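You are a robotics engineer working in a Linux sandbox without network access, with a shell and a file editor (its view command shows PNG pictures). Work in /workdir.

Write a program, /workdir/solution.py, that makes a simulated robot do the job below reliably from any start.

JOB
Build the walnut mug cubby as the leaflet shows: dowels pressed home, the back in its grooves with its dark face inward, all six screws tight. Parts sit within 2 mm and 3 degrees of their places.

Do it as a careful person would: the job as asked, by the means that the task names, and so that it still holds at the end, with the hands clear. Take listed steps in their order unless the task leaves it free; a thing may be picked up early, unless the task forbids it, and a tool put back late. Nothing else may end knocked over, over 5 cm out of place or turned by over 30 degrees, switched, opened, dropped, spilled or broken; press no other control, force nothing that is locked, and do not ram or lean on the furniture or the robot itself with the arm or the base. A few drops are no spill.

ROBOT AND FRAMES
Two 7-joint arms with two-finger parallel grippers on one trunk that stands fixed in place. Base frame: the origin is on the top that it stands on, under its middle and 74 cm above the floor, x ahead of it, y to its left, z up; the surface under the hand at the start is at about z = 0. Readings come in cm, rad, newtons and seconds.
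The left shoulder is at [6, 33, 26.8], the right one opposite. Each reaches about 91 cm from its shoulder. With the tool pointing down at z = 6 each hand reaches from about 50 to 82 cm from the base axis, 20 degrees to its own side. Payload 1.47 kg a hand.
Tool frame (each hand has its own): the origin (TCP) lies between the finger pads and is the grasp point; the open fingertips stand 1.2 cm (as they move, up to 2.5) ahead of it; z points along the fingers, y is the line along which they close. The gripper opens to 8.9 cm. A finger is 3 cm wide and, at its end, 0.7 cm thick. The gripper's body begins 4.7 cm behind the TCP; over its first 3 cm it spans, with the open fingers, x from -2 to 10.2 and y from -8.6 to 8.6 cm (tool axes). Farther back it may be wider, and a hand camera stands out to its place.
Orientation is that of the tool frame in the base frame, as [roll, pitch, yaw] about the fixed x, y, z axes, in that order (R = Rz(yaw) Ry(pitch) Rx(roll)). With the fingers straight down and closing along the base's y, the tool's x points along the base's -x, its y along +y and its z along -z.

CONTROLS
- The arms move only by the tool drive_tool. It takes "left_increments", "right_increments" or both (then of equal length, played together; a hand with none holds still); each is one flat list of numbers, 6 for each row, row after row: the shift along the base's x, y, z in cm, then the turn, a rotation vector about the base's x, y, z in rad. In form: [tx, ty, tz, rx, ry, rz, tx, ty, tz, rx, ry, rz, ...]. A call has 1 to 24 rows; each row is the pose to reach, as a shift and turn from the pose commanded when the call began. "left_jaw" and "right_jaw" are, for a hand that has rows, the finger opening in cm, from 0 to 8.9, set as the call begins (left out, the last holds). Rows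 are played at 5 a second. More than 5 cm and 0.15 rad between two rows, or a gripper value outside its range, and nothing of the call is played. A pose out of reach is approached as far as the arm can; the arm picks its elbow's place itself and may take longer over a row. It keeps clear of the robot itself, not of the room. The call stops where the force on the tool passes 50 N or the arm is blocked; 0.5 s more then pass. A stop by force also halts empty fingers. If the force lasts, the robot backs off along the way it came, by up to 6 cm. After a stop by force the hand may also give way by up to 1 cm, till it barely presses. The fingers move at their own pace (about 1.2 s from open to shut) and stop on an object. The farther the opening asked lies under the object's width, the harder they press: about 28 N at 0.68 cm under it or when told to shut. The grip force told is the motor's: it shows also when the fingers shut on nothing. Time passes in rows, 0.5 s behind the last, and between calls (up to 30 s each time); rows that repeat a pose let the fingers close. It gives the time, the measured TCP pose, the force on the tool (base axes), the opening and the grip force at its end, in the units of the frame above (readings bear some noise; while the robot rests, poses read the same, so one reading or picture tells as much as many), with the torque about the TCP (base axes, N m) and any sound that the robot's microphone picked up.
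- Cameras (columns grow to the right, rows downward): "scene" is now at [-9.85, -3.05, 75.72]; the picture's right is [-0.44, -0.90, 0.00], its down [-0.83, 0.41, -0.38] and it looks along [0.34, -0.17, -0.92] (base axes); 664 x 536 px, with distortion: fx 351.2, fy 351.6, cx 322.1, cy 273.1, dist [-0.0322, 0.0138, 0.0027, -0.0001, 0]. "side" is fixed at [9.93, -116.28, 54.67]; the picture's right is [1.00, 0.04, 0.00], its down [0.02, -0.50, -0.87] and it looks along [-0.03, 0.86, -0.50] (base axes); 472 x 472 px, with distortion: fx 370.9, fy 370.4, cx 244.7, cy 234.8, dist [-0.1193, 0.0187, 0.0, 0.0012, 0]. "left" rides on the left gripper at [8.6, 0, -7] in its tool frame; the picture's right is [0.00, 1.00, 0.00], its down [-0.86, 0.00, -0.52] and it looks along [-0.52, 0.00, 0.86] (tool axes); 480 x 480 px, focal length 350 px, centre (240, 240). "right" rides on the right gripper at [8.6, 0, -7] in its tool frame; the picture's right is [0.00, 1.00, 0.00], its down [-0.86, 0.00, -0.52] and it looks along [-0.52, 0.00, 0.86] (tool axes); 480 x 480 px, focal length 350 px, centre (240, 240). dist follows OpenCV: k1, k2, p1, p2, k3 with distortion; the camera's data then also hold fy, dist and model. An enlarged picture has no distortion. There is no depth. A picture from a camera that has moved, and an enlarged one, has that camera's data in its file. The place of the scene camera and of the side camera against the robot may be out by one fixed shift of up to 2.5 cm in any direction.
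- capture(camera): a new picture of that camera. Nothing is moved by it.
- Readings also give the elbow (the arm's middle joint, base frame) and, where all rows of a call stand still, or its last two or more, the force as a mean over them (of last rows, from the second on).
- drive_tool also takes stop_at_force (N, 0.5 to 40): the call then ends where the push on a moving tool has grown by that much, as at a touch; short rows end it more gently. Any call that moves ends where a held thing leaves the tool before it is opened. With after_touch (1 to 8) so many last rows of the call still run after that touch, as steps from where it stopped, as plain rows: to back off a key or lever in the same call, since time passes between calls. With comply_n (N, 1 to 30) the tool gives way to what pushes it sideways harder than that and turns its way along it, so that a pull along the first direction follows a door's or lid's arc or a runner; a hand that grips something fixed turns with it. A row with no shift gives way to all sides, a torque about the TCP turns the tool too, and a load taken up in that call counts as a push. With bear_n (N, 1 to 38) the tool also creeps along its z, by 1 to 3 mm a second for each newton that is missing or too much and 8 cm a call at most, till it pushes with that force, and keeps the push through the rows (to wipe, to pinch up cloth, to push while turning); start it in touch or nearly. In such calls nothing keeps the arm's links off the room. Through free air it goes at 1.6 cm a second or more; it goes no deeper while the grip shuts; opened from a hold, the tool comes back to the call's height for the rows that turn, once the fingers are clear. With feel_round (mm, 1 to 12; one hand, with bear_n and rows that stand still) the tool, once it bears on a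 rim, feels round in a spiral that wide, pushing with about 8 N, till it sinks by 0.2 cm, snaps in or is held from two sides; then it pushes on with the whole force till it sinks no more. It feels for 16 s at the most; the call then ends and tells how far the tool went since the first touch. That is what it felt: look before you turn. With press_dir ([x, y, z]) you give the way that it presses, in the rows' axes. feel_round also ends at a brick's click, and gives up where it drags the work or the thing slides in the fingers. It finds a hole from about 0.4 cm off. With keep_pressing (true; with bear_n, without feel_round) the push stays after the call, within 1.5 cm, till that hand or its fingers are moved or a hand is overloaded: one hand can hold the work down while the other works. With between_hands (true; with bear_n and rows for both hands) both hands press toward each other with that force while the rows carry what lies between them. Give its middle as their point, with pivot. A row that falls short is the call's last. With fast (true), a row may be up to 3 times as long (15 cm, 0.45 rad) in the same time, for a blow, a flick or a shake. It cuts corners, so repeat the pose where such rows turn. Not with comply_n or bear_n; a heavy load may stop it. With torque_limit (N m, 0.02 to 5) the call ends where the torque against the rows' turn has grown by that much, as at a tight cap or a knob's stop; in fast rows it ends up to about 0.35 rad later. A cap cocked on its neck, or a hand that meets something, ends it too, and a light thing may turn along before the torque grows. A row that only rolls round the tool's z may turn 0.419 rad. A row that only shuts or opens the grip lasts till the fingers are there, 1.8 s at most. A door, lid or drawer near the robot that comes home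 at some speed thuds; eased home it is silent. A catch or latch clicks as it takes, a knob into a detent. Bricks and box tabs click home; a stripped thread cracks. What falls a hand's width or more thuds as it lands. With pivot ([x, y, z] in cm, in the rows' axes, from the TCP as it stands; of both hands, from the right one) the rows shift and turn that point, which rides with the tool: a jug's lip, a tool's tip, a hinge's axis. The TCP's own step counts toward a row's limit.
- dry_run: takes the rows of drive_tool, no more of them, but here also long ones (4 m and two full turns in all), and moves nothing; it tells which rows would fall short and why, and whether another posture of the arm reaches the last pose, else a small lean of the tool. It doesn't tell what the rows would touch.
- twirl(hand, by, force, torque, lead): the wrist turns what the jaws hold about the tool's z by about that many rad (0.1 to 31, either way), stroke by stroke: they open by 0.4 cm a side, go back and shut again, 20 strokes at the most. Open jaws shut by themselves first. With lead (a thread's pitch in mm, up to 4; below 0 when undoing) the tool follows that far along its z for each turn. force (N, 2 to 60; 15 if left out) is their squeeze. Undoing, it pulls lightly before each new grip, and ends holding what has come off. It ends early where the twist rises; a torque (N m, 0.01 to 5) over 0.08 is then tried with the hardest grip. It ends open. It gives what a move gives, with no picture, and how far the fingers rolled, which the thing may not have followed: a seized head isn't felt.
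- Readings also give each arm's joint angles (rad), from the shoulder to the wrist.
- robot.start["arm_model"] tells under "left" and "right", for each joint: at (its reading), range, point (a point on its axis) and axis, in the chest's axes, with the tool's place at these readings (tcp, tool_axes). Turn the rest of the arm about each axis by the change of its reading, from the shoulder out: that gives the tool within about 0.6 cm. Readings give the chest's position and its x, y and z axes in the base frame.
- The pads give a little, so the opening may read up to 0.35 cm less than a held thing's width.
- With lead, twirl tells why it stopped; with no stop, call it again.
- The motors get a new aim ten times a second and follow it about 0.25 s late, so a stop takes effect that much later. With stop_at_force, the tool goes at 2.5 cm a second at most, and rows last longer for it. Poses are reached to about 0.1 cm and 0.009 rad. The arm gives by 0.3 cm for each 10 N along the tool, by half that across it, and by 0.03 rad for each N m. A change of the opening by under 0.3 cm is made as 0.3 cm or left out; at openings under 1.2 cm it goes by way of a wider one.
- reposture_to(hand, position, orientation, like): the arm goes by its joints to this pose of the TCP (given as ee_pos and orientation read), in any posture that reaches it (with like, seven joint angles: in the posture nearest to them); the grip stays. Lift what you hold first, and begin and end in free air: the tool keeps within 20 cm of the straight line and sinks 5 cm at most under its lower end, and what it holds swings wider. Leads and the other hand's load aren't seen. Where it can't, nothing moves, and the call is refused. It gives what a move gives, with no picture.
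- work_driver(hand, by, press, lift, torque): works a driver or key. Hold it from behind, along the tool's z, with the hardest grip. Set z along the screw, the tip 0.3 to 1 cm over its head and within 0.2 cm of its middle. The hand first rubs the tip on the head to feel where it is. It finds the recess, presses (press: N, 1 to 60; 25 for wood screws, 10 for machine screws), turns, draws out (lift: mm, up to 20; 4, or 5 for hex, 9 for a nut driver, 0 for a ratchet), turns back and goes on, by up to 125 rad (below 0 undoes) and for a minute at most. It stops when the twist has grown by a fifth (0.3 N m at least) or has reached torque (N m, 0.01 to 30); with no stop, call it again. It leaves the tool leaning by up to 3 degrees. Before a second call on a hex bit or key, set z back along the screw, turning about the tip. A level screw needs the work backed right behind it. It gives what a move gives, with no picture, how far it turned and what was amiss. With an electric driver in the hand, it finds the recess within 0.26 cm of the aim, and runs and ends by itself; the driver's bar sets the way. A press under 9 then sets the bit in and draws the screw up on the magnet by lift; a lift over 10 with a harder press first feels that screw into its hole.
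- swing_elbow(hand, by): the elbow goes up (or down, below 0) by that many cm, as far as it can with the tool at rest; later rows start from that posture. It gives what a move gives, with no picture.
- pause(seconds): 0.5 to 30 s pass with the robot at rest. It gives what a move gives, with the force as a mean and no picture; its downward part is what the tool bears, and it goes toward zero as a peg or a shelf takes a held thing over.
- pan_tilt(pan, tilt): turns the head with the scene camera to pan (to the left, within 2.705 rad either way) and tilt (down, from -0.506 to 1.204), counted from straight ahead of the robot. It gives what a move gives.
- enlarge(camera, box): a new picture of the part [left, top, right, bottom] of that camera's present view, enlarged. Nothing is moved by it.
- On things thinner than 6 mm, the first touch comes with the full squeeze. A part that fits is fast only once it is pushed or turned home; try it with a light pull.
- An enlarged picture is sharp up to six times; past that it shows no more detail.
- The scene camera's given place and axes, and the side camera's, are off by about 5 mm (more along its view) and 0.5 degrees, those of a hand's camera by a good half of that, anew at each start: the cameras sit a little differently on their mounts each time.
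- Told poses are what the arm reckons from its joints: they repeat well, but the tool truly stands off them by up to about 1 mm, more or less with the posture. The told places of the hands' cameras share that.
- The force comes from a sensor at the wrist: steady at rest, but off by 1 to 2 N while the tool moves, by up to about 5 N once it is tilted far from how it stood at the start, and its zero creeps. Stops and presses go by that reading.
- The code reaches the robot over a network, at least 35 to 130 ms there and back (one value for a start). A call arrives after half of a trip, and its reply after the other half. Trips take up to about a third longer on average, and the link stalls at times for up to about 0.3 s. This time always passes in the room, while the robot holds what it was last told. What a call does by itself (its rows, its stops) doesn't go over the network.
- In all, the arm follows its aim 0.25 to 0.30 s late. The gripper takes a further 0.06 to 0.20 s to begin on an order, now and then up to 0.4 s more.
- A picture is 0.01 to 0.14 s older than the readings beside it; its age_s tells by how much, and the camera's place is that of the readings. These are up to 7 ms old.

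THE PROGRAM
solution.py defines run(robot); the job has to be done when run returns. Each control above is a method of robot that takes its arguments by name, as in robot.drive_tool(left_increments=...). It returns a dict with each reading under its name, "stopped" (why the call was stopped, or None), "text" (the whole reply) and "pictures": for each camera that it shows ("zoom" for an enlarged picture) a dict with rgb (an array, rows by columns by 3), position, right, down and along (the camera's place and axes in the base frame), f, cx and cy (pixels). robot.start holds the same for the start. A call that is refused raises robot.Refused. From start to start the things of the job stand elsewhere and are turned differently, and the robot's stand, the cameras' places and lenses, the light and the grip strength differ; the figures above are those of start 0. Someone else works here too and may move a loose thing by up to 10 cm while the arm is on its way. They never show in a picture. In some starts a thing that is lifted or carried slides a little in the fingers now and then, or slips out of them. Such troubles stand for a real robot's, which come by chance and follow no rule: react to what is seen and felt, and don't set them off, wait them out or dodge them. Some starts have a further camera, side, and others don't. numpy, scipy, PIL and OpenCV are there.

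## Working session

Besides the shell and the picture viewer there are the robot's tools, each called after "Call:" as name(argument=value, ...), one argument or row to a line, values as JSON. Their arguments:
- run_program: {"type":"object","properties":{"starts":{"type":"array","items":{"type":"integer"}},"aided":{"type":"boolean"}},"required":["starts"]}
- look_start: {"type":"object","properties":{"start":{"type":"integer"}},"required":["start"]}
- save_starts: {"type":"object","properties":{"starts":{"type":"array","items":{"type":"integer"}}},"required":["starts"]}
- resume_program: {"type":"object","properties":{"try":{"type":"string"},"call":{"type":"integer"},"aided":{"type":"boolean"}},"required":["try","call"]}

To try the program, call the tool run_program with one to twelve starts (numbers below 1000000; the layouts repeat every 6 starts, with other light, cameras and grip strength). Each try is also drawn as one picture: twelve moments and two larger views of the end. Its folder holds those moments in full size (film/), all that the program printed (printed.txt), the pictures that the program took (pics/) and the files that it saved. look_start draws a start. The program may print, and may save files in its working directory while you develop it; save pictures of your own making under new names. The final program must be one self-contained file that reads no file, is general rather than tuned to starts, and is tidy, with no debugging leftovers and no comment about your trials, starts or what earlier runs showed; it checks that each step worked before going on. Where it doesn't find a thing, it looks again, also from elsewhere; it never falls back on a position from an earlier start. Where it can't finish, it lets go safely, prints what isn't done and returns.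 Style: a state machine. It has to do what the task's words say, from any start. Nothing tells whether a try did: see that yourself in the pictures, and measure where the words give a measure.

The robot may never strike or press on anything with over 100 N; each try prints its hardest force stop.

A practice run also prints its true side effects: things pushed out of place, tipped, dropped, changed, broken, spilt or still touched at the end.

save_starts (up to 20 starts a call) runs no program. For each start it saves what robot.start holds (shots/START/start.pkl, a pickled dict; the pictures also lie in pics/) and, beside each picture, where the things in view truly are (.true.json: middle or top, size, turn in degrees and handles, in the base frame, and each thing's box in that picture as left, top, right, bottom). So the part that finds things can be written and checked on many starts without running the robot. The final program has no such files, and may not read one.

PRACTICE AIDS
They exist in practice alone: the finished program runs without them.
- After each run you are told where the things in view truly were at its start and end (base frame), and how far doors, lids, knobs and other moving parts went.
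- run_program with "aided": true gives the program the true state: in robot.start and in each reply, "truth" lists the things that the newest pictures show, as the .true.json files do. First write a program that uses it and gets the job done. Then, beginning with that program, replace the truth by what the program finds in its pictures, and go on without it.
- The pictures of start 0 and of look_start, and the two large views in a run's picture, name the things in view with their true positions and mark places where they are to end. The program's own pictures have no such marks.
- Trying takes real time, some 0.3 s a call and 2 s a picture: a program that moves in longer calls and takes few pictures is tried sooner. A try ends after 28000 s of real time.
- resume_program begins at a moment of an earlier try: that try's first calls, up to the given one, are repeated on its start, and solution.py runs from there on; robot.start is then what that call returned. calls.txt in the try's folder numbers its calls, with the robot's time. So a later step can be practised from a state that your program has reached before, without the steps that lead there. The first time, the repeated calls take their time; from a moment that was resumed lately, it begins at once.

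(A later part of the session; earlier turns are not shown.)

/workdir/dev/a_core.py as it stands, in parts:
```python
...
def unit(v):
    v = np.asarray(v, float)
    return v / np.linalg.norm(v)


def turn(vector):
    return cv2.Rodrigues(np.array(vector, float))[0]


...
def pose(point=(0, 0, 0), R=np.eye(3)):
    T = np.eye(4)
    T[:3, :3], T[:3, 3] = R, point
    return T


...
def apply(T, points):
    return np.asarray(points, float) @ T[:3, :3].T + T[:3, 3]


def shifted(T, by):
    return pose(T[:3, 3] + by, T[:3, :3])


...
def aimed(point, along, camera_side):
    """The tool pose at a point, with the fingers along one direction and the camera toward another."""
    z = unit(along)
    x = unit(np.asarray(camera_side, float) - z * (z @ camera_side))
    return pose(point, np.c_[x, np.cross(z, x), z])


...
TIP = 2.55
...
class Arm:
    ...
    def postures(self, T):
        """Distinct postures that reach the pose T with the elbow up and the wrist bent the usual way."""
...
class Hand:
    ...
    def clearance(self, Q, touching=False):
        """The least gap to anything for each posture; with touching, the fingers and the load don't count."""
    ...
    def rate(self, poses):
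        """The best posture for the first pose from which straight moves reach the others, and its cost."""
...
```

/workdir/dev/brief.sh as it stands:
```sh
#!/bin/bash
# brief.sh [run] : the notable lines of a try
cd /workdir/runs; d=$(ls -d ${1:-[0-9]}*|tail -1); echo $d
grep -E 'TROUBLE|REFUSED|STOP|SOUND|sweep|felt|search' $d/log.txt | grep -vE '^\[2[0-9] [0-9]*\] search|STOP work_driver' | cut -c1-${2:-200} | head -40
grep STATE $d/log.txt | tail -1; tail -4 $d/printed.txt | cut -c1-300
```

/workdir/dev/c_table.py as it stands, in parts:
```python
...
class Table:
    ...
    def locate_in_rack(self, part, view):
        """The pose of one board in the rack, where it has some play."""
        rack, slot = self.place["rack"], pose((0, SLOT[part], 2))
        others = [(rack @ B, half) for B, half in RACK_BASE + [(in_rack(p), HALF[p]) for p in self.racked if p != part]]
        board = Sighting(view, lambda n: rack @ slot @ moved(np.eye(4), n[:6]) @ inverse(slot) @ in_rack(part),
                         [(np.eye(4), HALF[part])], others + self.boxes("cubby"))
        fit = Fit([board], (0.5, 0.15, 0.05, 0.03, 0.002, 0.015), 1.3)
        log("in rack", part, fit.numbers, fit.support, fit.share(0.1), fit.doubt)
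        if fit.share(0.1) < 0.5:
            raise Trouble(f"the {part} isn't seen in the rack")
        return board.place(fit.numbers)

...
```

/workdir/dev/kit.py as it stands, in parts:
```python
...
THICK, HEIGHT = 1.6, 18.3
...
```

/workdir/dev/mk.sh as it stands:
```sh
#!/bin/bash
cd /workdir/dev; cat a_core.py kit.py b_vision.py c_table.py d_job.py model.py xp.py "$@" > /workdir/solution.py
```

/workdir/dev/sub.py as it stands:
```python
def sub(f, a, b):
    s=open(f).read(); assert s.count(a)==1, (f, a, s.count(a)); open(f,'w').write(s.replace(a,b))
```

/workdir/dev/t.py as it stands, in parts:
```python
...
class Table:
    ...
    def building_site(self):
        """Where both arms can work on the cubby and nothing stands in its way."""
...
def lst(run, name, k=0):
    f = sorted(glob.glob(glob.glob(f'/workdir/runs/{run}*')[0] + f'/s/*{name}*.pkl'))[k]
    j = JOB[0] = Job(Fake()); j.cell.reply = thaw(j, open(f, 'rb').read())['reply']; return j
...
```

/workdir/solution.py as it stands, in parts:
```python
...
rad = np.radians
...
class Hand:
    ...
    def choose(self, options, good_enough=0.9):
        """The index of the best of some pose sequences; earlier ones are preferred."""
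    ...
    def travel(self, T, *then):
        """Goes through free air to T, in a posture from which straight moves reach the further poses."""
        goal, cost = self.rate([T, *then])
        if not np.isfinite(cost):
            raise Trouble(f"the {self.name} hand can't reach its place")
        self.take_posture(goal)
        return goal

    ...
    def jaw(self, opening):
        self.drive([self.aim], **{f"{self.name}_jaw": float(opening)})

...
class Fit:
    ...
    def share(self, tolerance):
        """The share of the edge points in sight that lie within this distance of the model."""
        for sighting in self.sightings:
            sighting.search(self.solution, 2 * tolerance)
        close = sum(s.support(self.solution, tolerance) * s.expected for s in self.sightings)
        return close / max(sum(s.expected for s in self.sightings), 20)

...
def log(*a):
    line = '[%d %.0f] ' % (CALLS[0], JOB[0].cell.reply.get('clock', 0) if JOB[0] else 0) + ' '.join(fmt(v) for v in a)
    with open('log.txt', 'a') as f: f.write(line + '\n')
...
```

```bash
cd /workdir/dev; sed -n 1,380p d_job.py
```

```text
# ---------------------------------------------------------------- the job

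class Job(Table):
    """The states of the job. Each does one step, checks it and gives the next state; after a Trouble it is tried again."""

    TRIES = 4

    def __init__(self, robot):
        super().__init__(robot)
        self.dowels, self.screws = [], []
        self.part = self.hole = self.spot = None
        self.holster = self.tip = self.bar = self.screw_on = self.proud = None
        self.visits, self.again = Counter(), False

    def enter(self, state):
        """Counts the tries at a state since the last progress, and gives up after too many."""
        key = state.__name__, len(self.built), len(self.filled)
        self.visits[key] += 1
        self.again = self.visits[key] > 1
        return state if self.visits[key] <= self.TRIES else self.give_up

    def next_step(self):
        """Chooses the leaflet's next step."""
        for self.part in PLACE:
            for self.hole in HOLES.get(self.part, ()):
                if self.hole not in self.filled:
                    return self.fetch_dowel
            if self.part not in self.built:
                return self.fetch_board
        for self.hole in SCREW_HOLES:
            if self.hole not in self.filled:
                return self.fetch_screw if self.main.held else self.fetch_driver
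        return self.return_driver if self.main.held else self.finish

    # getting ready

    def survey(self):
        """Both hands look over the whole table from above."""
        cell = self.cell
        left, right = cell.hands
        cell.boxes["unseen"] = [(pose((45, 0, 10)), (30, 100, 10)), (pose((50, 0, 13.5)), (25, 100, 13.5))]
        for hand in cell.hands:
            hand.jaw(WIDE_OPEN)
            hand.follow([shifted(hand.T, max(40 - hand.T[2, 3], 0) * Z)], 4.5)
        pictures = {left: [], right: []}
        for x, step in ((30, 0), (38, 14), (24, -14)):
            for hand, y in ((left, 66), (right, -2), (right, -34), (right, -66), (left, 34)):
                y = np.clip(y + step, -70, 70)
                hand.travel(viewpoint((x, y, 60), (x, y, 0), X))
                pictures[hand].append(hand.look().picture)
            for hand in cell.hands:
                hand.table_colour = table_colour([hand.view(picture) for picture in pictures[hand]])
            views = [hand.view(picture) for hand in cell.hands for picture in pictures[hand]]
            for thing in SEARCH:
                if thing not in self.place and (thing != "block" or "driver" in self.place):
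                    self.search(thing, views, self.place["driver"][:3, 3] if thing == "block" else None, 8.0)
            if len(self.place) == len(SEARCH):
                break
        else:
            raise Trouble("not found: " + ", ".join(thing for thing in SEARCH if thing not in self.place))
        del cell.boxes["unseen"]
        self.main, self.far = (left, right) if self.place["cubby"][1, 3] > 0 else (right, left)
        self.park(self.far)
        return self.square_up

    def square_up(self):
        """Slides the bottom to the building site under the shut fingertips."""
        hand, site = self.main, self.building_site()
        for _ in range(12):
            self.find("cubby")
            T = self.place["cubby"]
            spots = np.array([(0, 0, THICK), (0, 11, THICK), (0, -11, THICK)])
            misses = np.linalg.norm(apply(site, spots) - apply(T, spots), axis=1)
            log("site", site, "cubby", T, misses)
            if misses.max() < 1.1:
                return self.calibrate
            spot = spots[0] if misses[0] > 2.0 else spots[np.argmax(misses)]
            start, goal = apply(T, spot), apply(site, spot)
            lean = 0.35 * unit((hand.base - start) * (1, 1, 0))
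            press = aimed(start + 0.6 * Z, lean - Z, -lean) @ pose((0, 0, -TIP))
            hand.travel(shifted(press, 4 * Z), press, shifted(press, goal - start))
            hand.jaw(0)
            hand.line(shifted(press, Z))
            if hand.touch(shifted(press, -0.9 * Z), 4):
                hand.drive([hand.aim] * 4 + between(hand.aim, shifted(hand.aim, goal - start), 0.6, 0.1)[:20],
                           bear_n=14, press_dir=floats(-Z))
            hand.rise(6)
            hand.jaw(WIDE_OPEN)
        raise Trouble("the bottom doesn't come to lie where it can be worked on")

    def calibrate(self):
        """Finds how the main hand's camera sits on its mount, from looks at the bottom from several sides."""
        hand, T, views = self.main, self.place["cubby"], []
        for eye, up in (((0, 0, 36), X), ((13, 0, 30), X), ((3, 17, 30), Y), ((3, -17, 30), -Y)):
            hand.travel(viewpoint(apply(T, eye), apply(T, (0, 0, THICK)), up))
            views.append(hand.look())

        def camera(k):
            return lambda n: shifted(views[k].told @ moved(np.eye(4), n[3:9]), n[9 + 3 * k:12 + 3 * k])

        sightings = [sighting for k, view in enumerate(views) for sighting in self.sightings("cubby", view, camera(k))]
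        fit = Fit(sightings, (1, 1, 0.05, *[0.3] * 3, *[0.006] * 3, *[0.04] * 3 * len(views)), 1.0)
        log("calibration", fit.numbers[:9], fit.supports, fit.doubt[:9])
        if min(fit.supports[::2]) < 0.5:
            return self.square_up
        hand.camera_error = moved(np.eye(4), fit.numbers[3:9])
        self.note("cubby", T @ flat(*fit.numbers[:3]))
        return self.sort_pins

    def sort_pins(self):
        """Tells the screws in the stand from the dowels by their colour."""
        self.find("stand")
        heads = apply(self.place["stand"], [(*pin, SCREW_HEAD) for pin in PINS])
        view = self.main.look(heads)
        redness = sample(view.red, view.project(heads))
        order = np.argsort(redness)
        log("pins", redness)
        if redness[order[6]] - redness[order[5]] < 0.04:
            raise Trouble("the screws can't be told from the dowels")
        self.screws, self.dowels = [PINS[k] for k in order[:6]], [PINS[k] for k in order[6:]]
        return self.next_step()

    # pressing and feeling with the shut fingertips

    def press_home(self, spot, R, force, sway=None):
        """Presses down on a spot, rocking along `sway`; tells whether it went home."""
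        hand, home = self.main, pose(spot, R) @ pose((0, 0, -TIP))
        hand.line(shifted(home, 2.6 * Z))
        hand.jaw(0)
        rest, stalls = hand.force, 0
        hand.touch(shifted(home, -0.3 * Z), 3, 0.3)
        for _ in range(20):
            before, push = hand.T[2, 3], hand.force - rest
            goal = shifted(hand.aim, np.r_[0.035 * push[:2], -np.clip(0.03 * (force + 2 - push[2]), -0.3, 0.6)])
            rows, firm = between(hand.aim, goal, 0.25, 0.1), push[2] > 0.8 * force
            if firm and sway is not None:
                rows += [shifted(goal, np.sin(k * np.pi / 4) * sway) for k in range(1, 17)] + [goal]
            stopped = hand.drive(rows)
            height = hand.T[2, 3] - home[2, 3]
            log("   press", hand.force - rest, "height", height, stopped)
            stalls += firm and hand.T[2, 3] > before - 0.04
            if stopped or height < -0.8 or stalls > (height > 0.05) * 2:
                break
        log("pressed", height, hand.force - rest, stopped)
        hand.line(shifted(home, 3.5 * Z), 1.0)
        return -0.75 < height < 0.12

    def upright_at(self, point):
        """The tool's pose with the shut fingertips on a point of the cubby."""
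        T = self.place["cubby"]
        return aimed(apply(T, point), -Z, T[:3, 0]) @ pose((0, 0, -TIP))

    def height_at(self, point, force, start=1.5):
        """How far above a point of the cubby the shut fingertips meet something, pushing with this force."""
        hand, home = self.main, self.upright_at(point)
        hand.jaw(0)
        hand.travel(shifted(home, (start + 3) * Z), home)
        hand.line(shifted(home, start * Z))
        hand.touch(shifted(home, -0.8 * Z), force, 0.2)
        height = hand.T[2, 3] - home[2, 3]
        log("height", point, height)
        hand.line(shifted(home, (start + 3) * Z))
        return height

    # the dowels

    def fetch_dowel(self):
        hand = self.main
        pin = min(self.dowels, key=lambda pin: np.linalg.norm(apply(self.place["stand"], (*pin, 0)) - hand.base))
        headings = [heading + twist for twist in rad((0, 15, -15)) for heading in self.outward("stand", pin, 4)]
        hand.jaw(1.9)
        grip, _ = self.approach("stand", [flat(*pin, h, DOWEL_TOP - DOWEL / 2) @ DOWEL_GRIP for h in headings], 6)
        hand.line(drawn_back(grip, 1.8))
        hand.touch(grip, 5)
        if hand.T[2, 3] > grip[2, 3] + 0.35 or not hand.grasp(2 * DOWEL_HALF[0]):
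            hand.jaw(1.9)
            hand.line(drawn_back(grip, 6))
            raise Trouble("the fingers don't get the dowel")
        hand.carry(inverse(hand.T) @ grip @ inverse(DOWEL_GRIP), DOWEL_HALF)
        self.dowels.remove(pin)
        hand.follow([shifted(hand.aim, 2.1 * Z), drawn_back(shifted(hand.aim, 2.1 * Z), 4)], 1.0)
        return self.set_dowel

    def set_dowel(self):
        """Puts the dowel into its hole as far as the fingers can push it."""
        hand, hole = self.main, self.hole
        rims = [flat(*hole[:2], heading, THICK + DOWEL / 2) @ inverse(hand.held[0]) for heading in self.outward("cubby", hole, 12)]
        rim, view = self.approach("cubby", rims, 4)
        slide = dowel_slide(view, view.tool @ hand.held[0])
        if abs(slide) > 0.15:
            hand.carry(hand.held[0] @ pose(-slide * Z), DOWEL_HALF)
            rim = shifted(rim, slide * Z)
        hand.line(shifted(rim, 0.5 * Z))
        hand.touch(shifted(rim, -0.9 * Z), 4, 0.15)
        log("sunk", rim[:3, 3] - hand.T[:3, 3])
        if hand.T[2, 3] > rim[2, 3] - 0.28:
            hand.bear(10, -Z, feel_round=4)
            log("felt", rim[:3, 3] - hand.T[:3, 3], self.cell.reply["stopped"])
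        if not 0.28 < rim[2, 3] - hand.T[2, 3] < 1.3:
            hand.rise(4)
            raise Trouble("the dowel doesn't find its hole")
        hand.touch(shifted(hand.aim, -1.0 * Z), 11, 0.1)
        log("pushed", rim[:3, 3] - hand.T[:3, 3])
        self.spot = inverse(self.place["cubby"]) @ pose((*(hand.T @ hand.held[0])[:2, 3], DOWEL_HOME), hand.aim[:3, :3])
        hand.release(2.0)
        hand.rise(2.5)
        return self.press_dowel

    def press_dowel(self):
        hand = self.main
        if self.again:
            self.approach("cubby", [self.spot @ pose((0, 0, -TIP))], 6)
        spot = self.place["cubby"] @ self.spot
        if not self.press_home(spot[:3, 3], spot[:3, :3], 34):
            raise Trouble("the dowel isn't home")
        self.filled.append(self.hole)
        return self.next_step()

    # boards in the hands

    def fetch_board(self):
        hand, part = self.main, self.part
        thickness = 2 * min(HALF[part])
        self.find("rack")
        hand.jaw(thickness + 1.6)
        _, view = self.approach("rack", [in_rack(part) @ RACK_GRIP[part]], 12)
        grip = self.locate_in_rack(part, view) @ RACK_GRIP[part]
        hand.line(shifted(grip, 5 * Z))
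        hand.touch(grip, 6)
        log("at board", hand.T[:3, 3] - grip[:3, 3])
        if hand.T[2, 3] > grip[2, 3] + 0.7 or not hand.grasp(thickness):
            hand.jaw(thickness + 1.6)
            hand.rise(8)
            raise Trouble(f"the fingers don't get the {part}")
        hand.carry(pose(apply(inverse(hand.T), grip[:3, 3]) * (1, 0, 1)) @ inverse(RACK_GRIP[part]), HALF[part])
        self.racked.remove(part)
        self.note("rack")
        return self.lift_board

    def lift_board(self):
        hand = self.main
        others = max(corners(*box)[:, 2].max() for box in self.shapes("rack"))
        for height, pace in ((RACK_FLOOR + 5, 1.0), (others + 4, 2.0)):
            lowest = corners(*self.loads()[0])[:, 2].min()
            hand.rise(max(height - lowest, 0), pace)
        return {"back": self.start_back, "top": self.pass_top}.get(self.part, self.pass_foot)

    def meeting(self, x, y, heading):
        """A board's pose in the air between the arms, lying flat with its z toward the main arm's side."""
        side = self.main.side
        along, across = (np.array([np.cos(a), side * np.sin(a), 0]) for a in (rad(heading), rad(heading + 90)))
        return pose((x, y * side, 42), np.c_[across, np.cross(along, across), along])

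    def hand_over(self, giver, meetings, grip):
        """The giver holds the board at one of the meetings, and the other hand takes it there by this grip."""
        taker = giver.other
        if giver.held:
            if self.again:
                self.park(taker)
            holds = [T @ inverse(giver.held[0]) for T in meetings]
            hold = holds[giver.choose([[T, drawn_back(T, 8)] for T in holds])]
            giver.travel(hold, drawn_back(hold, 8))
            T = giver.T @ giver.held[0] @ grip
            taker.jaw(4.5)
            taker.travel(shifted(drawn_back(T, 8), 7 * Z), drawn_back(T, 8), T)
            views = [taker.look()]
            self.measure_held(giver, views)
            taker.line(drawn_back(giver.T @ giver.held[0] @ grip, 8))
            self.measure_held(giver, views + [taker.look()])
            board, half = giver.T @ giver.held[0], giver.held[1]
            T = board @ grip
            taker.line(drawn_back(T, 5))
            taker.touch(T, 6)
            log("took", apply(inverse(T), taker.T[:3, 3]), taker.force)
            if np.linalg.norm((taker.T - T)[:3, 3]) > 0.8 or not taker.grasp(THICK):
                taker.jaw(4.5)
                taker.line(drawn_back(T, 8))
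                raise Trouble(f"the {taker.name} hand doesn't get the {self.part}")
            taker.carry(inverse(taker.T) @ board, half)
            giver.release(4.5)
        giver.line(drawn_back(giver.aim, 8))

    # the sides and the divider

    def pass_foot(self):
        self.hand_over(self.main, [self.meeting(43, 0, 75), self.meeting(43, -8, 60)], FOOT_GRIP)
        return self.pass_head

    def pass_head(self):
        self.hand_over(self.far, [self.meeting(43, 0, 90), self.meeting(43, -8, 90)], HEAD_GRIP)
        return self.set_upright

    def set_upright(self):
        """Sets a side or the divider on its dowels, and lets go only once it is stuck on them."""
        hand, part, seat = self.main, self.part, pose(PLACE[self.part])
        self.park(self.far)
        aside = shifted(seat, (2.2, 4.0 * (np.sign(seat[1, 3]) or hand.side), 0))
        _, view = self.approach("cubby", [aside @ inverse(hand.held[0])], 4.0)
        self.measure_held(hand, [view, hand.look(apply(hand.T @ hand.held[0], np.array(HALF[part]) * (1, 0, -1)), 4)])
        on_dowels = self.place["cubby"] @ shifted(seat, (DOWEL_HOME - THICK) * Z) @ inverse(hand.held[0])

        def sink(x, y):
            T = shifted(on_dowels, self.place["cubby"][:3, :2] @ (x, y))
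            hand.line(shifted(T, 1.2 * Z))
            hand.line(shifted(T, 0.5 * Z))
            hand.touch(shifted(T, -1.9 * Z), 9, 0.12)
            depth = T[2, 3] - hand.T[2, 3]
            log("sink", x, y, depth)
            return depth

        beside_holes = sink(1.0, 0)
        for offset in ((0, 0), (0.13, 0), (-0.13, 0), (0, 0.12), (0, -0.12), (0.26, 0), (-0.26, 0)):
            if abs(beside_holes) > 0.6:
                break
            hand.rise(0.8)
            if sink(*offset) > beside_holes + 0.11:
                hand.touch(shifted(hand.aim, -1.6 * Z), 18, 0.15)
                log("second touch", on_dowels[:3, 3] - hand.T[:3, 3])
                if on_dowels[2, 3] - hand.T[2, 3] < beside_holes + 0.36:
                    break
                hand.release(4)
                self.add_part(part)
                return self.press_upright
        hand.rise(4, 0.5)
        raise Trouble(f"the {part} doesn't go onto its dowels")

    def press_upright(self):
        hand, middle = self.main, (0, PLACE[self.part][1], UPPER)
        hand.rise(max(UPPER + TIP + 3 - hand.T[2, 3], 0))
        if self.again:
            self.approach("cubby", [inverse(self.place["cubby"]) @ self.upright_at(middle)], 8)
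        T = self.place["cubby"]
        if not self.press_home(apply(T, middle), self.upright_at(middle)[:3, :3], 36, 0.6 * T[:3, 0]):
            raise Trouble(f"the {self.part} isn't home")
        self.find("cubby")
        return self.next_step()

    # the back

    def measure_back(self, reach=0.8):
        """How deep the back's left and right corner lie in their grooves."""
        _, y, z = HALF["back"]
        back = self.measure_over(self.main, (0.5, 0.03, 1, 0.003, 0.08, 0.003), reach)
        return UPPER - apply(back, [(0, y, -z), (0, -y, -z)])[:, 2]

    def back_at(self, lead, x, y, z, tilt):
        """The tool's pose with the back's leading corner this far from its groove's mouth, and the other one higher."""
        corner = pose((PLACE["back"][0] + x, lead * (HALF["back"][1] + y), UPPER + z), turn(-lead * tilt * X))
        middle = corner @ pose((0, -lead * HALF["back"][1], HALF["back"][2]))
        return self.place["cubby"] @ middle @ inverse(self.main.held[0])

    def start_back(self):
        """Works the back's lower corners into the grooves, one after the other."""
        hand = self.main
        if self.again:
            hand.rise(max(self.back_at(1, 0, 0, 4, 0)[2, 3] - hand.T[2, 3], 0), 0.5)
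            self.park(self.far)
            self.find("cubby")
        hand.travel(self.back_at(1, 0, 0, 4, 0), self.back_at(1, 0, 0, -14, 0))
        self.watch(self.far, (6.5, 0, 22), [((-14, -8, 44), -X), ((-12, -8, 40), -X)])
        sway = 0.33 * self.place["cubby"][:3, 0]
        for k, x in enumerate((0, 0, 0, 0.1, -0.1, 0.1, -0.1, 0, 0.2, -0.2)):
            lead = (1, -1)[k // 2 % 2]
            self.measure_back(3.0)
            hand.line(self.back_at(lead, x, -0.25, 1.0, 0.03))
            self.measure_back()
            hand.line(self.back_at(lead, x, -0.25, 0.3, 0.03))
            hand.wiggle(self.back_at(lead, x, -0.25, -0.6, 0.035), sway)
            if self.measure_back()[(1 - lead) // 2] > 0.3:
                hand.follow([self.back_at(lead, x, 0.25, -0.6, 0.03)], 0.15)
                for z, tilt in ((-0.75, 0.024), (-0.85, 0.016), (-1.0, 0.009)):
                    hand.wiggle(self.back_at(lead, x, 0.25, z, tilt), sway)
                if self.measure_back(1.5).min() > 0.25:
                    return self.lower_back
            hand.rise(2.5, 0.5)
        raise Trouble("the back doesn't find its grooves")

    def lower_back(self):
```

```bash
cd /workdir/dev; sed -n 381,720p d_job.py
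```

```text
        """Leads the back down its grooves as far as the fingers clear the divider, and lets it slide home."""
        hand = self.main
        self.park(self.far)
        low = self.back_at(1, 0, 0, -14, 0)
        low = shifted(low, (UPPER + TIP + 0.2 - low[2, 3]) * Z)
        for goal in (self.back_at(1, 0, 0, -3, 0), self.back_at(1, 0, 0, -8, 0), low):
            if goal[2, 3] < hand.T[2, 3]:
                hand.touch(goal, 12)
                log("lowering", hand.T[2, 3] - goal[2, 3], hand.force)
        if hand.T[2, 3] > low[2, 3] + 3:
            return self.start_back
        hand.release(1.2)
        self.add_part("back")
        return self.seat_back

    def seat_back(self):
        """Presses the back's upper edge down on both sides of the divider."""
        hand, (x, _, z) = self.main, np.add(PLACE["back"], (0, 0, HALF["back"][2]))
        hand.rise(max(z + TIP + 7 - hand.T[2, 3], 0))
        if self.again:
            self.find("cubby")
        if max(self.height_at((x, y, z), 16 if self.again else 8, 4.5) for y in (8, -8)) > 0.1:
            raise Trouble("the back isn't home")
        return self.next_step()

    # the top

    def pass_top(self):
        side = self.main.side
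        grip = aimed((-7.1, -9.3 * side, 0), (np.cos(rad(55)), side * np.sin(rad(55)), 0), -X)
        self.hand_over(self.main, [flat(38, 0, rad(55) * side, 44), flat(36, 8 * side, rad(60) * side, 44)], grip)
        return self.turn_top

    def turn_top(self):
        self.park(self.main)
        for posture in WRIST_TURN:
            self.far.take_posture(posture)
        return self.lay_top

    def top_at(self, x, y, z):
        return self.place["cubby"] @ pose(np.add(PLACE["top"], (x, y, z))) @ inverse(self.far.held[0])

    def measure_top(self):
        """How far the held top is off its place; the cubby is taken as known, as the top hides it."""
        return difference(pose(PLACE["top"]), self.measure_over(self.far, TOP_SPREAD, 0.5, (1e-4,) * 3))

    def way_out(self, T):
        """The far hand's way from the top's front edge into free air."""
        return [shifted(drawn_back(T, 6.5), by) for by in ((0, 0, 0), (0, 0, 7), (3, -5 * self.main.side, 11))]

    def lay_top(self):
        """Lays the top on the back's edge and slides it on until its groove drops over that."""
        hand, side = self.far, self.main.side
        if self.again:
            hand.rise(max(self.top_at(0, 0, 4)[2, 3] - hand.T[2, 3], 0), 0.5)
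            hand.take_posture(WRIST_TURN[-1])
            self.find("cubby")
            self.park(self.main)
        home = self.top_at(0, 0, 0)
        hand.travel(self.top_at(-2.5, -3 * side, 4), self.top_at(0, 0, 2), home, *self.way_out(home))
        self.watch(self.main, (0, -1, UPPER), [((4, 2, 55), X), ((4, 4, 55), Y)])
        self.measure_over(hand, TOP_SPREAD, 3.0)
        for z in (2.0, 1.0):
            hand.line(self.top_at(-0.45, 0, z))
            self.measure_top()
        axes = self.place["cubby"][:3, :3]
        hand.touch(self.top_at(-0.45, 0, 0.05), 9, 0.15)
        off = self.measure_top()
        for goal, twist in ((0.2, 0), (-0.35, 0), (0.3, 0.004), (-0.4, -0.004), (0.45, 0), (-0.5, 0.008), (0.5, -0.008), (-0.5, 0)):
            T = turned(hand.aim, (twist - off[5]) * Z, apply(self.place["cubby"], PLACE["top"]))
            hand.touch(shifted(T, axes @ (goal - off[0], -off[1], 0)), 11, 0.1)
            off = self.measure_top()
            if off[2] < 0.3 and abs(off[4]) < 0.011:
                break
        else:
            raise Trouble("the top's groove doesn't go over the back")
        for _ in range(4):
            if abs(off[1]) < 0.05:
                break
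            hand.drive([shifted(hand.aim, axes @ (0, -off[1], 0))] * 3)
            off = self.measure_top()
        hand.release(3.2)
        self.add_part("top")
        return self.leave_top

    def leave_top(self):
        hand = self.far
        if not self.again:
            for T, pace in zip(self.way_out(hand.aim), (0.8, 3, 3)):
                hand.line(T, pace)
        self.park(hand)
        return self.true_top

    def push_flush(self, point, direction):
        """Pushes the top with the side of the shut fingers until these also meet the upright under it."""
        hand, T = self.main, self.place["cubby"]
        direction = T[:3, :3] @ direction
        options = [aimed(apply(T, point) - 1.55 * direction, -Z, s * direction) for s in (-1, 1)]
        ways = [[shifted(flush, 6 * Z - 2 * direction), shifted(flush, -2 * direction), shifted(flush, 0.5 * direction)]
                for flush in options]
        above, beside, beyond = ways[hand.choose(ways)]
        hand.jaw(0)
        hand.travel(above, beside, beyond)
        if not hand.touch(beside, 5):
            hand.touch(beyond, 5, 0.1)
        hand.line(beside, 1.0)
        hand.line(above)

    def true_top(self):
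        """Checks that the top lies flush and down on the uprights, and nudges it where it doesn't."""
        self.main.jaw(WIDE_OPEN)
        if self.again:
            self.find("cubby")
        x, y, yaw = self.measure_laid_top()
        pushes = [((7.5 * np.sign(off), end, TOP), -np.sign(off) * X)
                  for end in (16.2, -16.2) for off in [x - yaw * end] if abs(off) > 0.2]
        pushes += [((0, 17 * np.sign(y), TOP), -np.sign(y) * Y)] * bool(abs(y) > 0.12)
        for point, direction in pushes:
            self.push_flush(point, direction)
        if pushes or self.height_at((4.5, 0, TOP), 12) > 0.12:
            return self.true_top
        return self.next_step()

    # the screws

    def fetch_driver(self):
        hand = self.main
        self.find("block")
        hand.jaw(6.5)
        self.find_driver()
        grip = self.place["driver"] @ DRIVER_GRIP
        hand.travel(shifted(grip, 8 * Z), grip, shifted(grip, 21 * Z))
        if (hand.touch(grip, 6) and hand.T[2, 3] > grip[2, 3] + 0.5) or not hand.grasp(4.2):
            hand.jaw(6.5)
            hand.rise(8)
            raise Trouble("the fingers don't get the driver")
        self.tip = np.array([0, 0, hand.T[2, 3] - DRIVER_TIP])
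        self.bar = bar_end(hand.look(apply(hand.T, self.tip), 3))
        del self.place["driver"], self.cell.boxes["driver"]
        self.carry_driver(False)
        return self.gauge_bit

    def carry_driver(self, screw_on):
        hand, self.screw_on = self.main, screw_on
        hand.carry(pose((0, 0, self.tip[2] - 16.5)), (2.1, 2.1, 5.5))
        bit = ((9, 2.5), (6, 1), (4, 1), (2, 1), (0.5 - SCREW * screw_on, 0.5))
        hand.load = np.r_[hand.load, [(*self.tip[:2], self.tip[2] - back, radius) for back, radius in bit]]

    def look_at_bit(self, *points):
        """An enlarged view of the bit. Between two of them the driver tilts by a little or slides by much."""
        hand = self.main
        view = hand.look([apply(hand.T, self.tip), *points], 3)
        shift, self.bar = bar_end(view) - self.bar, bar_end(view)
        if abs(shift[1]) > 0.004:
            self.tip, shift = self.tip + SLIDE_PER_SHIFT * shift[1] * Z, shift * (1, 0)
        self.tip = self.tip + TILT_PER_SHIFT @ shift
        log("bit at", self.tip, "bar", self.bar * 100)
        self.carry_driver(self.screw_on)
        return view

    def bit_seen(self, view):
        """Where a view shows the bare bit's point, of which the distance along the tool is known."""
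        eye = apply(inverse(view.tool), view.T[:3, 3])
        ray = view.tool[:3, :3].T @ bit_point(view, np.linalg.norm(self.tip - eye))
        return eye + ray * (self.tip[2] - eye[2]) / ray[2]

    def gauge_bit(self):
        """Draws the driver out, and finds its bit's point and the hole that it stood in."""
        hand = self.main
        hand.rise(max(12.1 + 1.5 * self.again - apply(hand.T, self.tip)[2], 0.5), 1.0)
        view = self.look_at_bit()
        self.tip = self.bit_seen(view)
        hole = np.r_[apply(view.tool, self.tip)[:2], BLOCK_TOP]
        off = spot_offset(view, hole, BLOCK_HOLE, view.grey)
        self.holster = inverse(self.place["block"]) @ flat(*(hole if off is None else hole + off)[:2], yaw_of(view.tool))
        log("tip", self.tip, self.holster)
        self.carry_driver(False)
        hand.rise(9)
        return self.next_step()

    def bit_over(self, thing, point, above, headings=None):
        """Takes the bit over a point of a thing; gives the pose that the bit is to have there, and a view of both."""
        to_tool = pose(-self.tip)
        options = [flat(*point[:2], heading, point[2]) @ aimed((0, 0, 0), -Z, X) @ to_tool
                   for heading in headings or self.outward(thing, point, 8)]
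        T, _ = self.approach(thing, options, above)
        return T @ inverse(to_tool), self.look_at_bit(apply(self.place[thing], point))

    def bit_to(self, T, above, pace=3.0):
        self.main.line(shifted(T, above * Z) @ pose(-self.tip), pace)

    def work_driver(self, **options):
        """Gives the height of the bit at the end."""
        hand = self.main
        reply = self.cell.call("work_driver", hand=hand.name, **options)
        hand.aim = hand.T
        log("worked", reply["stopped"], "bit at", apply(hand.T, self.tip))
        return apply(hand.T, self.tip)[2]

    def fetch_screw(self):
        """Draws a screw out of the stand on the bit's magnet."""
        hand, pin = self.main, self.screws[0]
        self.screws.append(self.screws.pop(0))
        if self.tip[2] > DRIVER_GRIP[2, 3] - DRIVER_TIP + 1.5:
            return self.return_driver
        T, view = self.bit_over("stand", (*pin, SCREW_HEAD), 3.5)
        off = screw_head(view, apply(self.place["stand"], (*pin, SCREW_HEAD)))
        if off is None:
            raise Trouble("the screw isn't seen in the stand")
        T = shifted(T, off)
        self.tip = self.tip + np.clip((self.bit_seen(view) - self.tip) / 2, -0.1, 0.1)
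        self.bit_to(T, 0.55)
        longer = self.work_driver(by=1.0, press=6, lift=20) - PICKED_UP
        self.bit_to(T, 7, 1.0)
        if not screw_hangs(self.look_at_bit(), self.tip):
            return self.fetch_screw if self.visits["fetch_screw", len(self.built), len(self.filled)] != 2 else self.return_driver
        log("picked", longer)
        if 0.15 < abs(longer) < 0.8:
            self.tip = self.tip + longer * (self.tip - MOUNT[:3, 3]) / (self.tip - MOUNT[:3, 3])[2]
        self.screws.remove(pin)
        self.carry_driver(True)
        return self.drive_screw

    def drive_screw(self):
        T, view = self.bit_over("cubby", np.add(self.hole, (0, 0, SCREW - 0.25)), 4)
        if not screw_hangs(view, self.tip):
            self.carry_driver(False)
            return self.fetch_screw if self.screws else self.give_up
        self.bit_to(T, 0.5)
        self.proud = self.work_driver(by=60.0, press=25, lift=15) - TOP
        self.bit_to(T, 2, 1.0)
        return self.check_screw

    def check_screw(self):
        """A screw is tight when the driver came to a stand with it and its head lies flush in the top."""
        head = apply(self.place["cubby"], self.hole)
        view = self.look_at_bit(head)
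        if screw_hangs(view, self.tip):
            return self.drive_screw
        self.carry_driver(False)
        if self.proud < 0.2 and screw_head(view, head) is not None:
            self.filled.append(self.hole)
            return self.next_step()
        T, _ = self.bit_over("cubby", np.add(self.hole, (0, 0, max(self.proud + 0.2, 0))), 4)
        self.bit_to(T, 0.55)
        self.proud = self.work_driver(by=60.0, press=32, lift=4) - TOP
        self.bit_to(T, 5, 1.0)
        return self.check_screw

    def return_driver(self):
        """Stands the driver in its hole in the block."""
        hand, hole = self.main, np.r_[self.holster[:2, 3], BLOCK_TOP]
        T, view = self.bit_over("block", hole, 14, [yaw_of(self.holster)])
        self.bit_to(T, 4)
        view = self.look_at_bit(T[:3, 3])
        self.tip = self.tip + np.clip(self.bit_seen(view) - self.tip, -0.3, 0.3)
        off = spot_offset(view, T[:3, 3], BLOCK_HOLE, view.grey)
        T = T if off is None else shifted(T, off)
        self.bit_to(T, 1)
        home = shifted(T, (DRIVER_TIP - BLOCK_TOP) * Z) @ pose(-self.tip)
        hand.touch(shifted(home, -0.4 * Z), 6, 0.4)
        log("holstered", hand.T[:3, 3] - home[:3, 3], hand.force)
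        if hand.T[2, 3] > home[2, 3] + 0.6:
            self.bit_to(T, 14)
            raise Trouble("the driver doesn't go into its hole")
        hand.release(6.5)
        self.tip = None
        self.note("driver", flat(*home[:2, 3], yaw_of(home)))
        hand.rise(9)
        self.find_driver()
        return self.next_step()

    # the end

    def finish(self):
        """A last look from above shows the six heads in the top."""
        self.main.jaw(WIDE_OPEN)
        view = self.find("cubby")
        for hole in SCREW_HOLES:
            if screw_head(view, apply(self.place["cubby"], hole)) is None:
                print(f"The head of the screw at {hole[:2]} isn't seen from here.")
        print("The cubby is built.")

    def recover(self, state, trouble):
        """Gives the state to go on with after a step did not work out."""
        print(f"{state.__name__}: {trouble}")
        log("TROUBLE", state.__name__, trouble, self.cell.reply["stopped"])
        if state == self.give_up:
            return None
        return self.give_up if isinstance(trouble, Lost) else state

    def set_down(self, hand):
        """Lays what a hand holds on a free part of the table."""
        ends, ways = sorted(self.place[thing][1, 3] for thing in ("rack", "block")), []
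        for pitch in rad((35, 60, 90)):
            for spot in [(x, y, 0) for y in np.linspace(*ends, 7) for x in (20, 34, 48)]:
                away = unit(spot - hand.base)
                T = aimed(spot, np.cos(pitch) * away - np.sin(pitch) * Z, np.cross(Z, away))
                T = shifted(T, -corners(T @ hand.held[0], hand.held[1])[:, 2].min() * Z)
                ways.append([shifted(T, 2 * Z), T, drawn_back(T, 7)])
        above, low, out = ways[hand.choose(ways)]
        hand.travel(above, low, out)
        hand.touch(shifted(low, -Z), 4)
        hand.release(WIDE_OPEN)
        hand.line(out)

    def give_up(self):
        """Puts down what the hands hold, takes them clear and tells what is left to do."""
        for hand in self.cell.hands:
            steps = [self.return_driver] * bool(hand.held and self.tip is not None)
            for step in steps + [lambda: hand.held and self.set_down(hand), lambda: self.park(hand)]:
                try:
                    step()
                except (Trouble, self.cell.robot.Refused) as trouble:
                    print(f"While letting go: {trouble}")
        counts = [sum(hole not in self.filled for hole in holes) for holes in (sum(HOLES.values(), []), SCREW_HOLES)]
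        print(f"Not done: {counts[0]} dowels, {counts[1]} screws, parts {[part for part in PLACE if part not in self.built]}")


def run(robot):
    job = Job(robot)
    state = job.survey
    while state:
        state = job.enter(state)
        try:
            state = state()
        except (Trouble, robot.Refused) as trouble:
            state = job.recover(state, trouble)
```

```bash
cd /workdir/dev; python - <<'E'
from sub import sub
sub('c_table.py','log("in rack", part, fit.numbers, fit.support, fit.share(0.1), fit.doubt)','log("in rack", part, fit.numbers, fit.support, fit.doubt)')
E
./mk.sh; python -m py_compile ../solution.py && echo ok
```

```text
ok
```

Call:
run_program(
  starts=[15],
)

```text
start 15: the program ran to its end; ended at 104 s after 70 calls; force stops 0; side effects: none; picture: runs/058_start15/film.png
truly, at the start (base frame, cm): cubby bottom middle [21.6, 31.3, 0.8], turned -94.0 degrees; cubby side middle [27.6, 71.5, 8.3], turned 9.0 degrees; cubby side middle [29.3, 60.6, 8.3], turned 9.0 degrees; cubby divider middle [28.5, 66.0, 7.7], turned 9.0 degrees; cubby back middle [30.2, 55.4, 10.5], turned 9.0 degrees; cubby top middle [26.7, 77.4, 8.3], turned 9.0 degrees; wooden dowel middle [12.5, -4.5, 3.0], turned -67.0 degrees; wooden dowel middle [13.7, -7.3, 3.0], turned -67.0 degrees; cross screwdriver middle [31.0, -5.9, 10.1], turned -90.0 degrees; electric cross screwdriver middle [30.9, -14.3, 15.9], turned -90.0 degrees; leaflet middle [48.5, 24.2, 13.3], turned -81.0 degrees; way bar (green end pushed in: it drives in; red: o middle [30.4, -14.3, 10.8], slid to 0.5 (shut -0.5, open 0.5); tool block middle [31.0, -10.0, 3.5], turned -90.0 degrees; board holder middle [28.4, 66.5, 2.0], turned -81.0 degrees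; screw stand middle [12.1, 0.2, 1.6], turned -67.0 degrees
truly, at the end (base frame, cm): cubby bottom middle [27.1, 23.3, 0.8], turned -94.0 degrees; cubby side middle [27.6, 71.5, 8.3], turned 9.0 degrees; cubby side middle [29.3, 60.6, 8.3], turned 9.0 degrees; cubby divider middle [28.5, 66.0, 7.7], turned 9.0 degrees; cubby back middle [30.2, 55.4, 10.5], turned 9.0 degrees; cubby top middle [26.7, 77.4, 8.3], turned 9.0 degrees; wooden dowel middle [7.8, 6.5, 3.0], turned -67.0 degrees; wooden dowel middle [12.5, -4.5, 3.0], turned -67.0 degrees; wooden dowel middle [13.7, -7.3, 3.0], turned -67.0 degrees; wood screw middle [10.6, 7.7, 2.3], turned -67.0 degrees; wood screw middle [11.8, 4.9, 2.3], turned -67.0 degrees; wood screw middle [15.3, -3.3, 2.3], turned -67.0 degrees; wood screw middle [16.5, -6.1, 2.3], turned -67.0 degrees
truly, parts that move: way bar (green end pushed in: it drives in; red: o slides from -5 (shut) to 5 (open) mm: 5 at the start, 5 to 5 on the way, 5 at the end
square_up: the left hand can't reach its place
square_up: the left hand can't reach its place
square_up: the left hand can't reach its place
square_up: the left hand can't reach its place
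Not done: 6 dowels, 6 screws, parts ['left side', 'right side', 'divider', 'back', 'top']
```

```bash
cd /workdir/dev; ./brief.sh
```

```text
058_start15
[33 43] search rack (28.12 66.41 0.00 | 8.81) 0.864
[33 43] search cubby (21.50 31.00 0.00 | -3.85) 0.924
[33 43] search driver (30.94 -14.69 0.00 | 0.00) 0.569
[33 43] search block (31.06 -10.50 0.00 | 0.88) 0.823
[33 43] search stand (12.16 0.16 0.00 | 23.39) 0.742
[33 43] search leaflet (49.25 24.00 0.00 | 9.77) 0.458
[51 84] search cubby (26.78 22.99 0.00 | -4.63) 0.929
[51 84] TROUBLE square_up the left hand can't reach its place None
[57 90] TROUBLE square_up the left hand can't reach its place None
[60 93] TROUBLE square_up the left hand can't reach its place None
[63 95] TROUBLE square_up the left hand can't reach its place None
[63 95] STATE square_up None None real 51
square_up: the left hand can't reach its place
square_up: the left hand can't reach its place
square_up: the left hand can't reach its place
Not done: 6 dowels, 6 screws, parts ['left side', 'right side', 'divider', 'back', 'top']
```

```bash
cd /workdir/dev; cat ../runs/058_start15/log.txt | cut -c1-220 | tail -22; cat off.py; cat t.sh; cat t4.py
```

```text
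[33 43] search leaflet (49.25 24.00 0.00 | 9.77) 0.458
[35 60] STATE square_up None None real 32
[40 64] track cubby [-0.223 -0.026 -0.485] share 0.994 [0.992 1.   ] doubt [0.011 0.015 0.001]
[40 64] site (26.50 23.00 0.00 | 4.00) cubby (21.28 30.99 0.00 | -4.34) [ 9.546  8.769 10.51 ]
[51 84] track cubby [ 0.106 -0.065 -0.99 ] share 0.00888 [0.004 0.021] doubt [0.104 0.361 0.008]
[51 84] search cubby (26.78 22.99 0.00 | -4.63) 0.929
[51 84] track cubby [-0.046  0.054  0.484] share 0.991 [0.996 0.979] doubt [0.01  0.014 0.001]
[51 84] site (26.50 23.00 0.00 | 4.00) cubby (26.73 23.05 0.00 | -4.14) [0.239 1.797 1.328]
[51 84] TROUBLE square_up the left hand can't reach its place None
[51 84] STATE square_up None None real 44
[57 90] track cubby [-0.045 -0.068 -0.032] share 0.985 [0.992 0.969] doubt [0.011 0.015 0.001]
[57 90] site (26.50 23.00 0.00 | 4.00) cubby (26.69 22.98 0.00 | -4.17) [0.186 1.754 1.382]
[57 90] TROUBLE square_up the left hand can't reach its place None
[57 90] STATE square_up None None real 48
[60 93] track cubby [ 0.005 -0.004 -0.008] share 0.988 [0.996 0.969] doubt [0.011 0.015 0.001]
[60 93] site (26.50 23.00 0.00 | 4.00) cubby (26.69 22.98 0.00 | -4.18) [0.191 1.759 1.38 ]
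[60 93] TROUBLE square_up the left hand can't reach its place None
[60 93] STATE square_up None None real 49
[63 95] track cubby [-0.004  0.006  0.009] share 0.982 [0.992 0.958] doubt [0.011 0.015 0.001]
[63 95] site (26.50 23.00 0.00 | 4.00) cubby (26.69 22.98 0.00 | -4.17) [0.187 1.754 1.382]
[63 95] TROUBLE square_up the left hand can't reach its place None
[63 95] STATE square_up None None real 51

import glob, sys
class Fake:
    class Refused(Exception): pass
    def __init__(s, n=1): s.start = pickle.load(open(f'/workdir/shots/{n}/start.pkl', 'rb'))
def log(*a): print(' '.join(fmt(v) for v in a))
def lv(run, call):
    run = glob.glob(f'/workdir/runs/{run}*')[0]
    a, blob = pickle.load(open(f'{run}/v/{call:04d}.pkl', 'rb')); j = JOB[0] = Job(Fake()); j.cell.reply = thaw(j, blob)['reply']
    return View(*a), j
def ls(run): return [int(f[-8:-4]) for f in sorted(glob.glob(glob.glob(f'/workdir/runs/{run}*')[0] + '/v/*.pkl'))]
def big(v, S=2): return cv2.resize(np.asarray(v.picture['rgb']), None, fx=S, fy=S, interpolation=cv2.INTER_CUBIC)
def draw(sightings, numbers, S=2):
    ims = {}
    for s in sightings:
        im = ims.setdefault(id(s.view), big(s.view, S))
        ok = np.abs(s.misfit(numbers)) < np.maximum(.05, .8 * s.scale)
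        for p, o in zip(s.view.pixels(s.in_camera(numbers, s.points)), ok):
            cv2.circle(im, tuple(int(v) for v in p * S), 1, (0, 255, 0) if o else (255, 0, 0), -1)
    return list(ims.values())
def wire(im, v, boxes, S=2, col=(0, 255, 255)):
    for T, half in boxes:
        P = v.project(corners(T, half)) * S
        for i in range(8):
            for b in (1, 2, 4):
                if not i & b: cv2.line(im, tuple(int(x * 8 - 4) for x in P[i]), tuple(int(x * 8 - 4) for x in P[i | b]), col, 1, cv2.LINE_AA, 3)
    return im
def show(ims, cols=2, scale=1.0):
    H = max(i.shape[0] for i in ims); W = max(i.shape[1] for i in ims)
    m = np.zeros((H * ((len(ims) + cols - 1) // cols), W * cols, 3), 'u1')
    for k, i in enumerate(ims):
        if i.ndim == 2: i = np.dstack([np.clip(i * 255., 0, 255).astype('u1')] * 3)
        m[k // cols * H:k // cols * H + i.shape[0], k % cols * W:k % cols * W + i.shape[1]] = i
    Image.fromarray(cv2.resize(m, None, fx=scale, fy=scale, interpolation=cv2.INTER_AREA)).save('/workdir/pics/m.png')
LAY = {0: dict(rack=(27,12.8,8.4), block=(31,-70,0), stand=(5.6,-68.9,-29), leaflet=(50.6,-36.3,7)),
 1: dict(rack=(27.3,68.3,5), block=(31,-10,0), stand=(9.95,-5.6,-5), leaflet=(58.1,22.5,-9)),
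 2: dict(rack=(20,67,10), block=(31,-15,0), stand=(10.4,-15.2,37), leaflet=(51.7,23.5,9)),
 3: dict(rack=(28.4,66.5,9), block=(31,-10,0), stand=(12.1,.2,23), leaflet=(48.5,24.2,9)),
 4: dict(rack=(22.5,65.6,8), block=(31,-10,0), stand=(11.2,-6,-14), leaflet=(55,23,0)),
 5: dict(rack=(25.6,68.7,17), block=(31,-10,0), stand=(14.2,-10.1,8), leaflet=(54.7,22.4,-16))}
def put(h, T=None, q=None):
    if q is None: q = h.rate([T])[0]
    T = h.arm.forward(q); r = h.cell.reply; n = h.name
    r[n + '_ee_pos'] = list(T[:3, 3]); r[n + '_orientation'] = to_angles(T); r[n + '_joint angles'] = list(q); h.aim = T
def layout(k, built=('bottom', 'left side', 'right side', 'divider', 'back')):
    j = JOB[0] = Job(Fake(k)); j.cell.reply = dict(j.cell.reply); L = LAY[k]
    j.main, j.far = j.cell.hands[::-1] if k == 0 else j.cell.hands
    j.built = list(built); j.racked = [p for p in SLOT if p not in built]
    for t, (x, y, a) in L.items(): j.note(t, flat(x, y, rad(a)))
    j.note('driver', j.place['block'] @ pose((0, -4.2, 0)))
    j.note('cubby', j.building_site())
    for h in j.cell.hands:
        j.cell.reply[h.name + '_opening'] = 3.0
        q = h.arm.postures(aimed(h.base + (-12, 41 * h.side, 47), -Z, (-12, 41 * h.side, 0))); put(h, q=q[np.argmin(np.abs(q[:, 2]) + .1 * np.abs(q[:, 6]))])
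    return j
def lst(run, name, k=0):
    f = sorted(glob.glob(glob.glob(f'/workdir/runs/{run}*')[0] + f'/s/*{name}*.pkl'))[k]
    j = JOB[0] = Job(Fake()); j.cell.reply = thaw(j, open(f, 'rb').read())['reply']; return j
#!/bin/bash
cd /workdir/dev; cat a_core.py kit.py b_vision.py c_table.py d_job.py model.py xp.py off.py "${1:-t2.py}" > t.py; shift; python3 t.py "$@"
def fake_travel(h):
    def tp(goal):
        way=h.path(np.array(goal),(4,2.5)); print('  ',h.name,len(way),np.round(goal,2)); put(h,q=np.array(goal))
    return tp
for k in (0,1,2,3,4,5):
    j=JOB[0]=Job(Fake(k)); c=j.cell; c.reply=dict(c.reply); left,right=c.hands; print(k)
    c.boxes["unseen"] = [(pose((45, 0, 10)), (30, 100, 10)), (pose((50, 0, 13.5)), (25, 100, 13.5))]
    for h in c.hands:
        h.take_posture=fake_travel(h); put(h,q=h.arm.solve(shifted(h.T,(40-h.T[2,3])*Z),[h.q],20)[0][0])
    for x, step in ((30, 0), (38, 14), (24, -14))[:3 if k==0 else 1]:
        for hand, y in ((left, 66), (right, -2), (right, -34), (right, -66), (left, 34)):
            y = np.clip(y + step, -70, 70)
            hand.travel(viewpoint((x, y, 60), (x, y, 0), X))
```

```bash
cd /workdir/dev; cat > t2.py <<'E'
j=lst('058','square_up',2); hand=j.main; site=j.building_site(); T=j.place['cubby']
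for spot in [(0,11,THICK),(0,-11,THICK)]:
  start, goal = apply(T, spot), apply(site, spot)
  for l in (0.35,0.15,0.0,0.55):
    for side in (0,1,2,3):
        inward = unit((hand.base - start) * (1, 1, 0)); lean=l*inward
        press = aimed(start + 0.6 * Z, lean - Z, turn(side*np.pi/2*Z)@-inward) @ pose((0, 0, -TIP))
        q,c=hand.rate([shifted(press, 4 * Z), press, shifted(press, goal - start)])
        Q=hand.arm.postures(shifted(press,4*Z)); 
        print(spot,l,side,c,len(Q),hand.clearance(Q).round(1) if len(Q) else '')
E
./t.sh t2.py
```

```text
(0, 11, 1.6) 0.35 0 inf 3 [-1.8 -1.8 -1.8]
(0, 11, 1.6) 0.35 1 1.0716484798971542 3 [1.2 1.2 1.2]
(0, 11, 1.6) 0.35 2 inf 2 [3.3 3.3]
(0, 11, 1.6) 0.35 3 1.2800869965360686 3 [1.2 1.2 1.2]
(0, 11, 1.6) 0.15 0 inf 3 [0.8 0.8 0.8]
(0, 11, 1.6) 0.15 1 0.5444932527037407 3 [2.3 2.3 2.3]
(0, 11, 1.6) 0.15 2 2.8067642210969668 2 [4.5 4.5]
(0, 11, 1.6) 0.15 3 0.7529376872291519 3 [2.3 2.3 2.3]
(0, 11, 1.6) 0.0 0 inf 3 [2.9 2.9 2.9]
(0, 11, 1.6) 0.0 1 inf 3 [3.4 3.4 3.4]
(0, 11, 1.6) 0.0 2 inf 2 [4.5 4.6]
(0, 11, 1.6) 0.0 3 inf 3 [3.4 3.4 3.4]
(0, 11, 1.6) 0.55 0 inf 3 [-3.2 -3.2 -3.2]
(0, 11, 1.6) 0.55 1 inf 3 [0.5 0.5 0.5]
(0, 11, 1.6) 0.55 2 inf 0 
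(0, 11, 1.6) 0.55 3 inf 3 [0.5 0.5 0.5]
(0, -11, 1.6) 0.35 0 0.37907303470923076 3 [4.5 4.5 4.5]
(0, -11, 1.6) 0.35 1 0.32765479567214045 3 [2.8 2.8 2.8]
(0, -11, 1.6) 0.35 2 inf 0 
(0, -11, 1.6) 0.35 3 0.5361405519898021 3 [2.8 2.8 2.8]
(0, -11, 1.6) 0.15 0 0.4000532889440175 3 [4.5 4.5 4.5]
(0, -11, 1.6) 0.15 1 0.3486102707782197 3 [3.8 3.8 3.8]
(0, -11, 1.6) 0.15 2 inf 0 
(0, -11, 1.6) 0.15 3 0.5571176020791436 3 [3.8 3.8 3.8]
(0, -11, 1.6) 0.0 0 0.4176138539383401 3 [4.5 4.5 4.5]
(0, -11, 1.6) 0.0 1 0.3661400854024197 3 [4.6 4.5 4.6]
(0, -11, 1.6) 0.0 2 3.1034381494417977 2 [4.6 4.6]
(0, -11, 1.6) 0.0 3 0.5746743246397424 3 [4.5 4.5 4.6]
(0, -11, 1.6) 0.55 0 0.6121821113313122 3 [3.2 3.2 3.2]
(0, -11, 1.6) 0.55 1 0.6094745894117226 3 [1.9 1.9 1.9]
(0, -11, 1.6) 0.55 2 inf 0 
(0, -11, 1.6) 0.55 3 0.8179429428487306 3 [1.9 1.9 1.9]
```

```bash
cd /workdir/dev; python - <<'E'
from sub import sub
sub('d_job.py','''            lean = 0.35 * unit((hand.base - start) * (1, 1, 0))
            press = aimed(start + 0.6 * Z, lean - Z, -lean) @ pose((0, 0, -TIP))
            hand.travel(shifted(press, 4 * Z), press, shifted(press, goal - start))
            hand.jaw(0)
''','''            inward = unit((hand.base - start) * (1, 1, 0))
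            presses = [aimed(start + 0.6 * Z, lean * inward - Z, turn(heading * Z) @ inward) @ pose((0, 0, -TIP))
                       for lean in (0.2, 0.35) for heading in rad((180, 90, -90))]
            ways = [[shifted(press, 4 * Z), press, shifted(press, goal - start)] for press in presses]
            hand.jaw(0)
            above, press, end = ways[hand.choose(ways)]
            hand.travel(above, press, end)
''')
E
./mk.sh; python -m py_compile ../solution.py && echo ok
```

```text
ok
```

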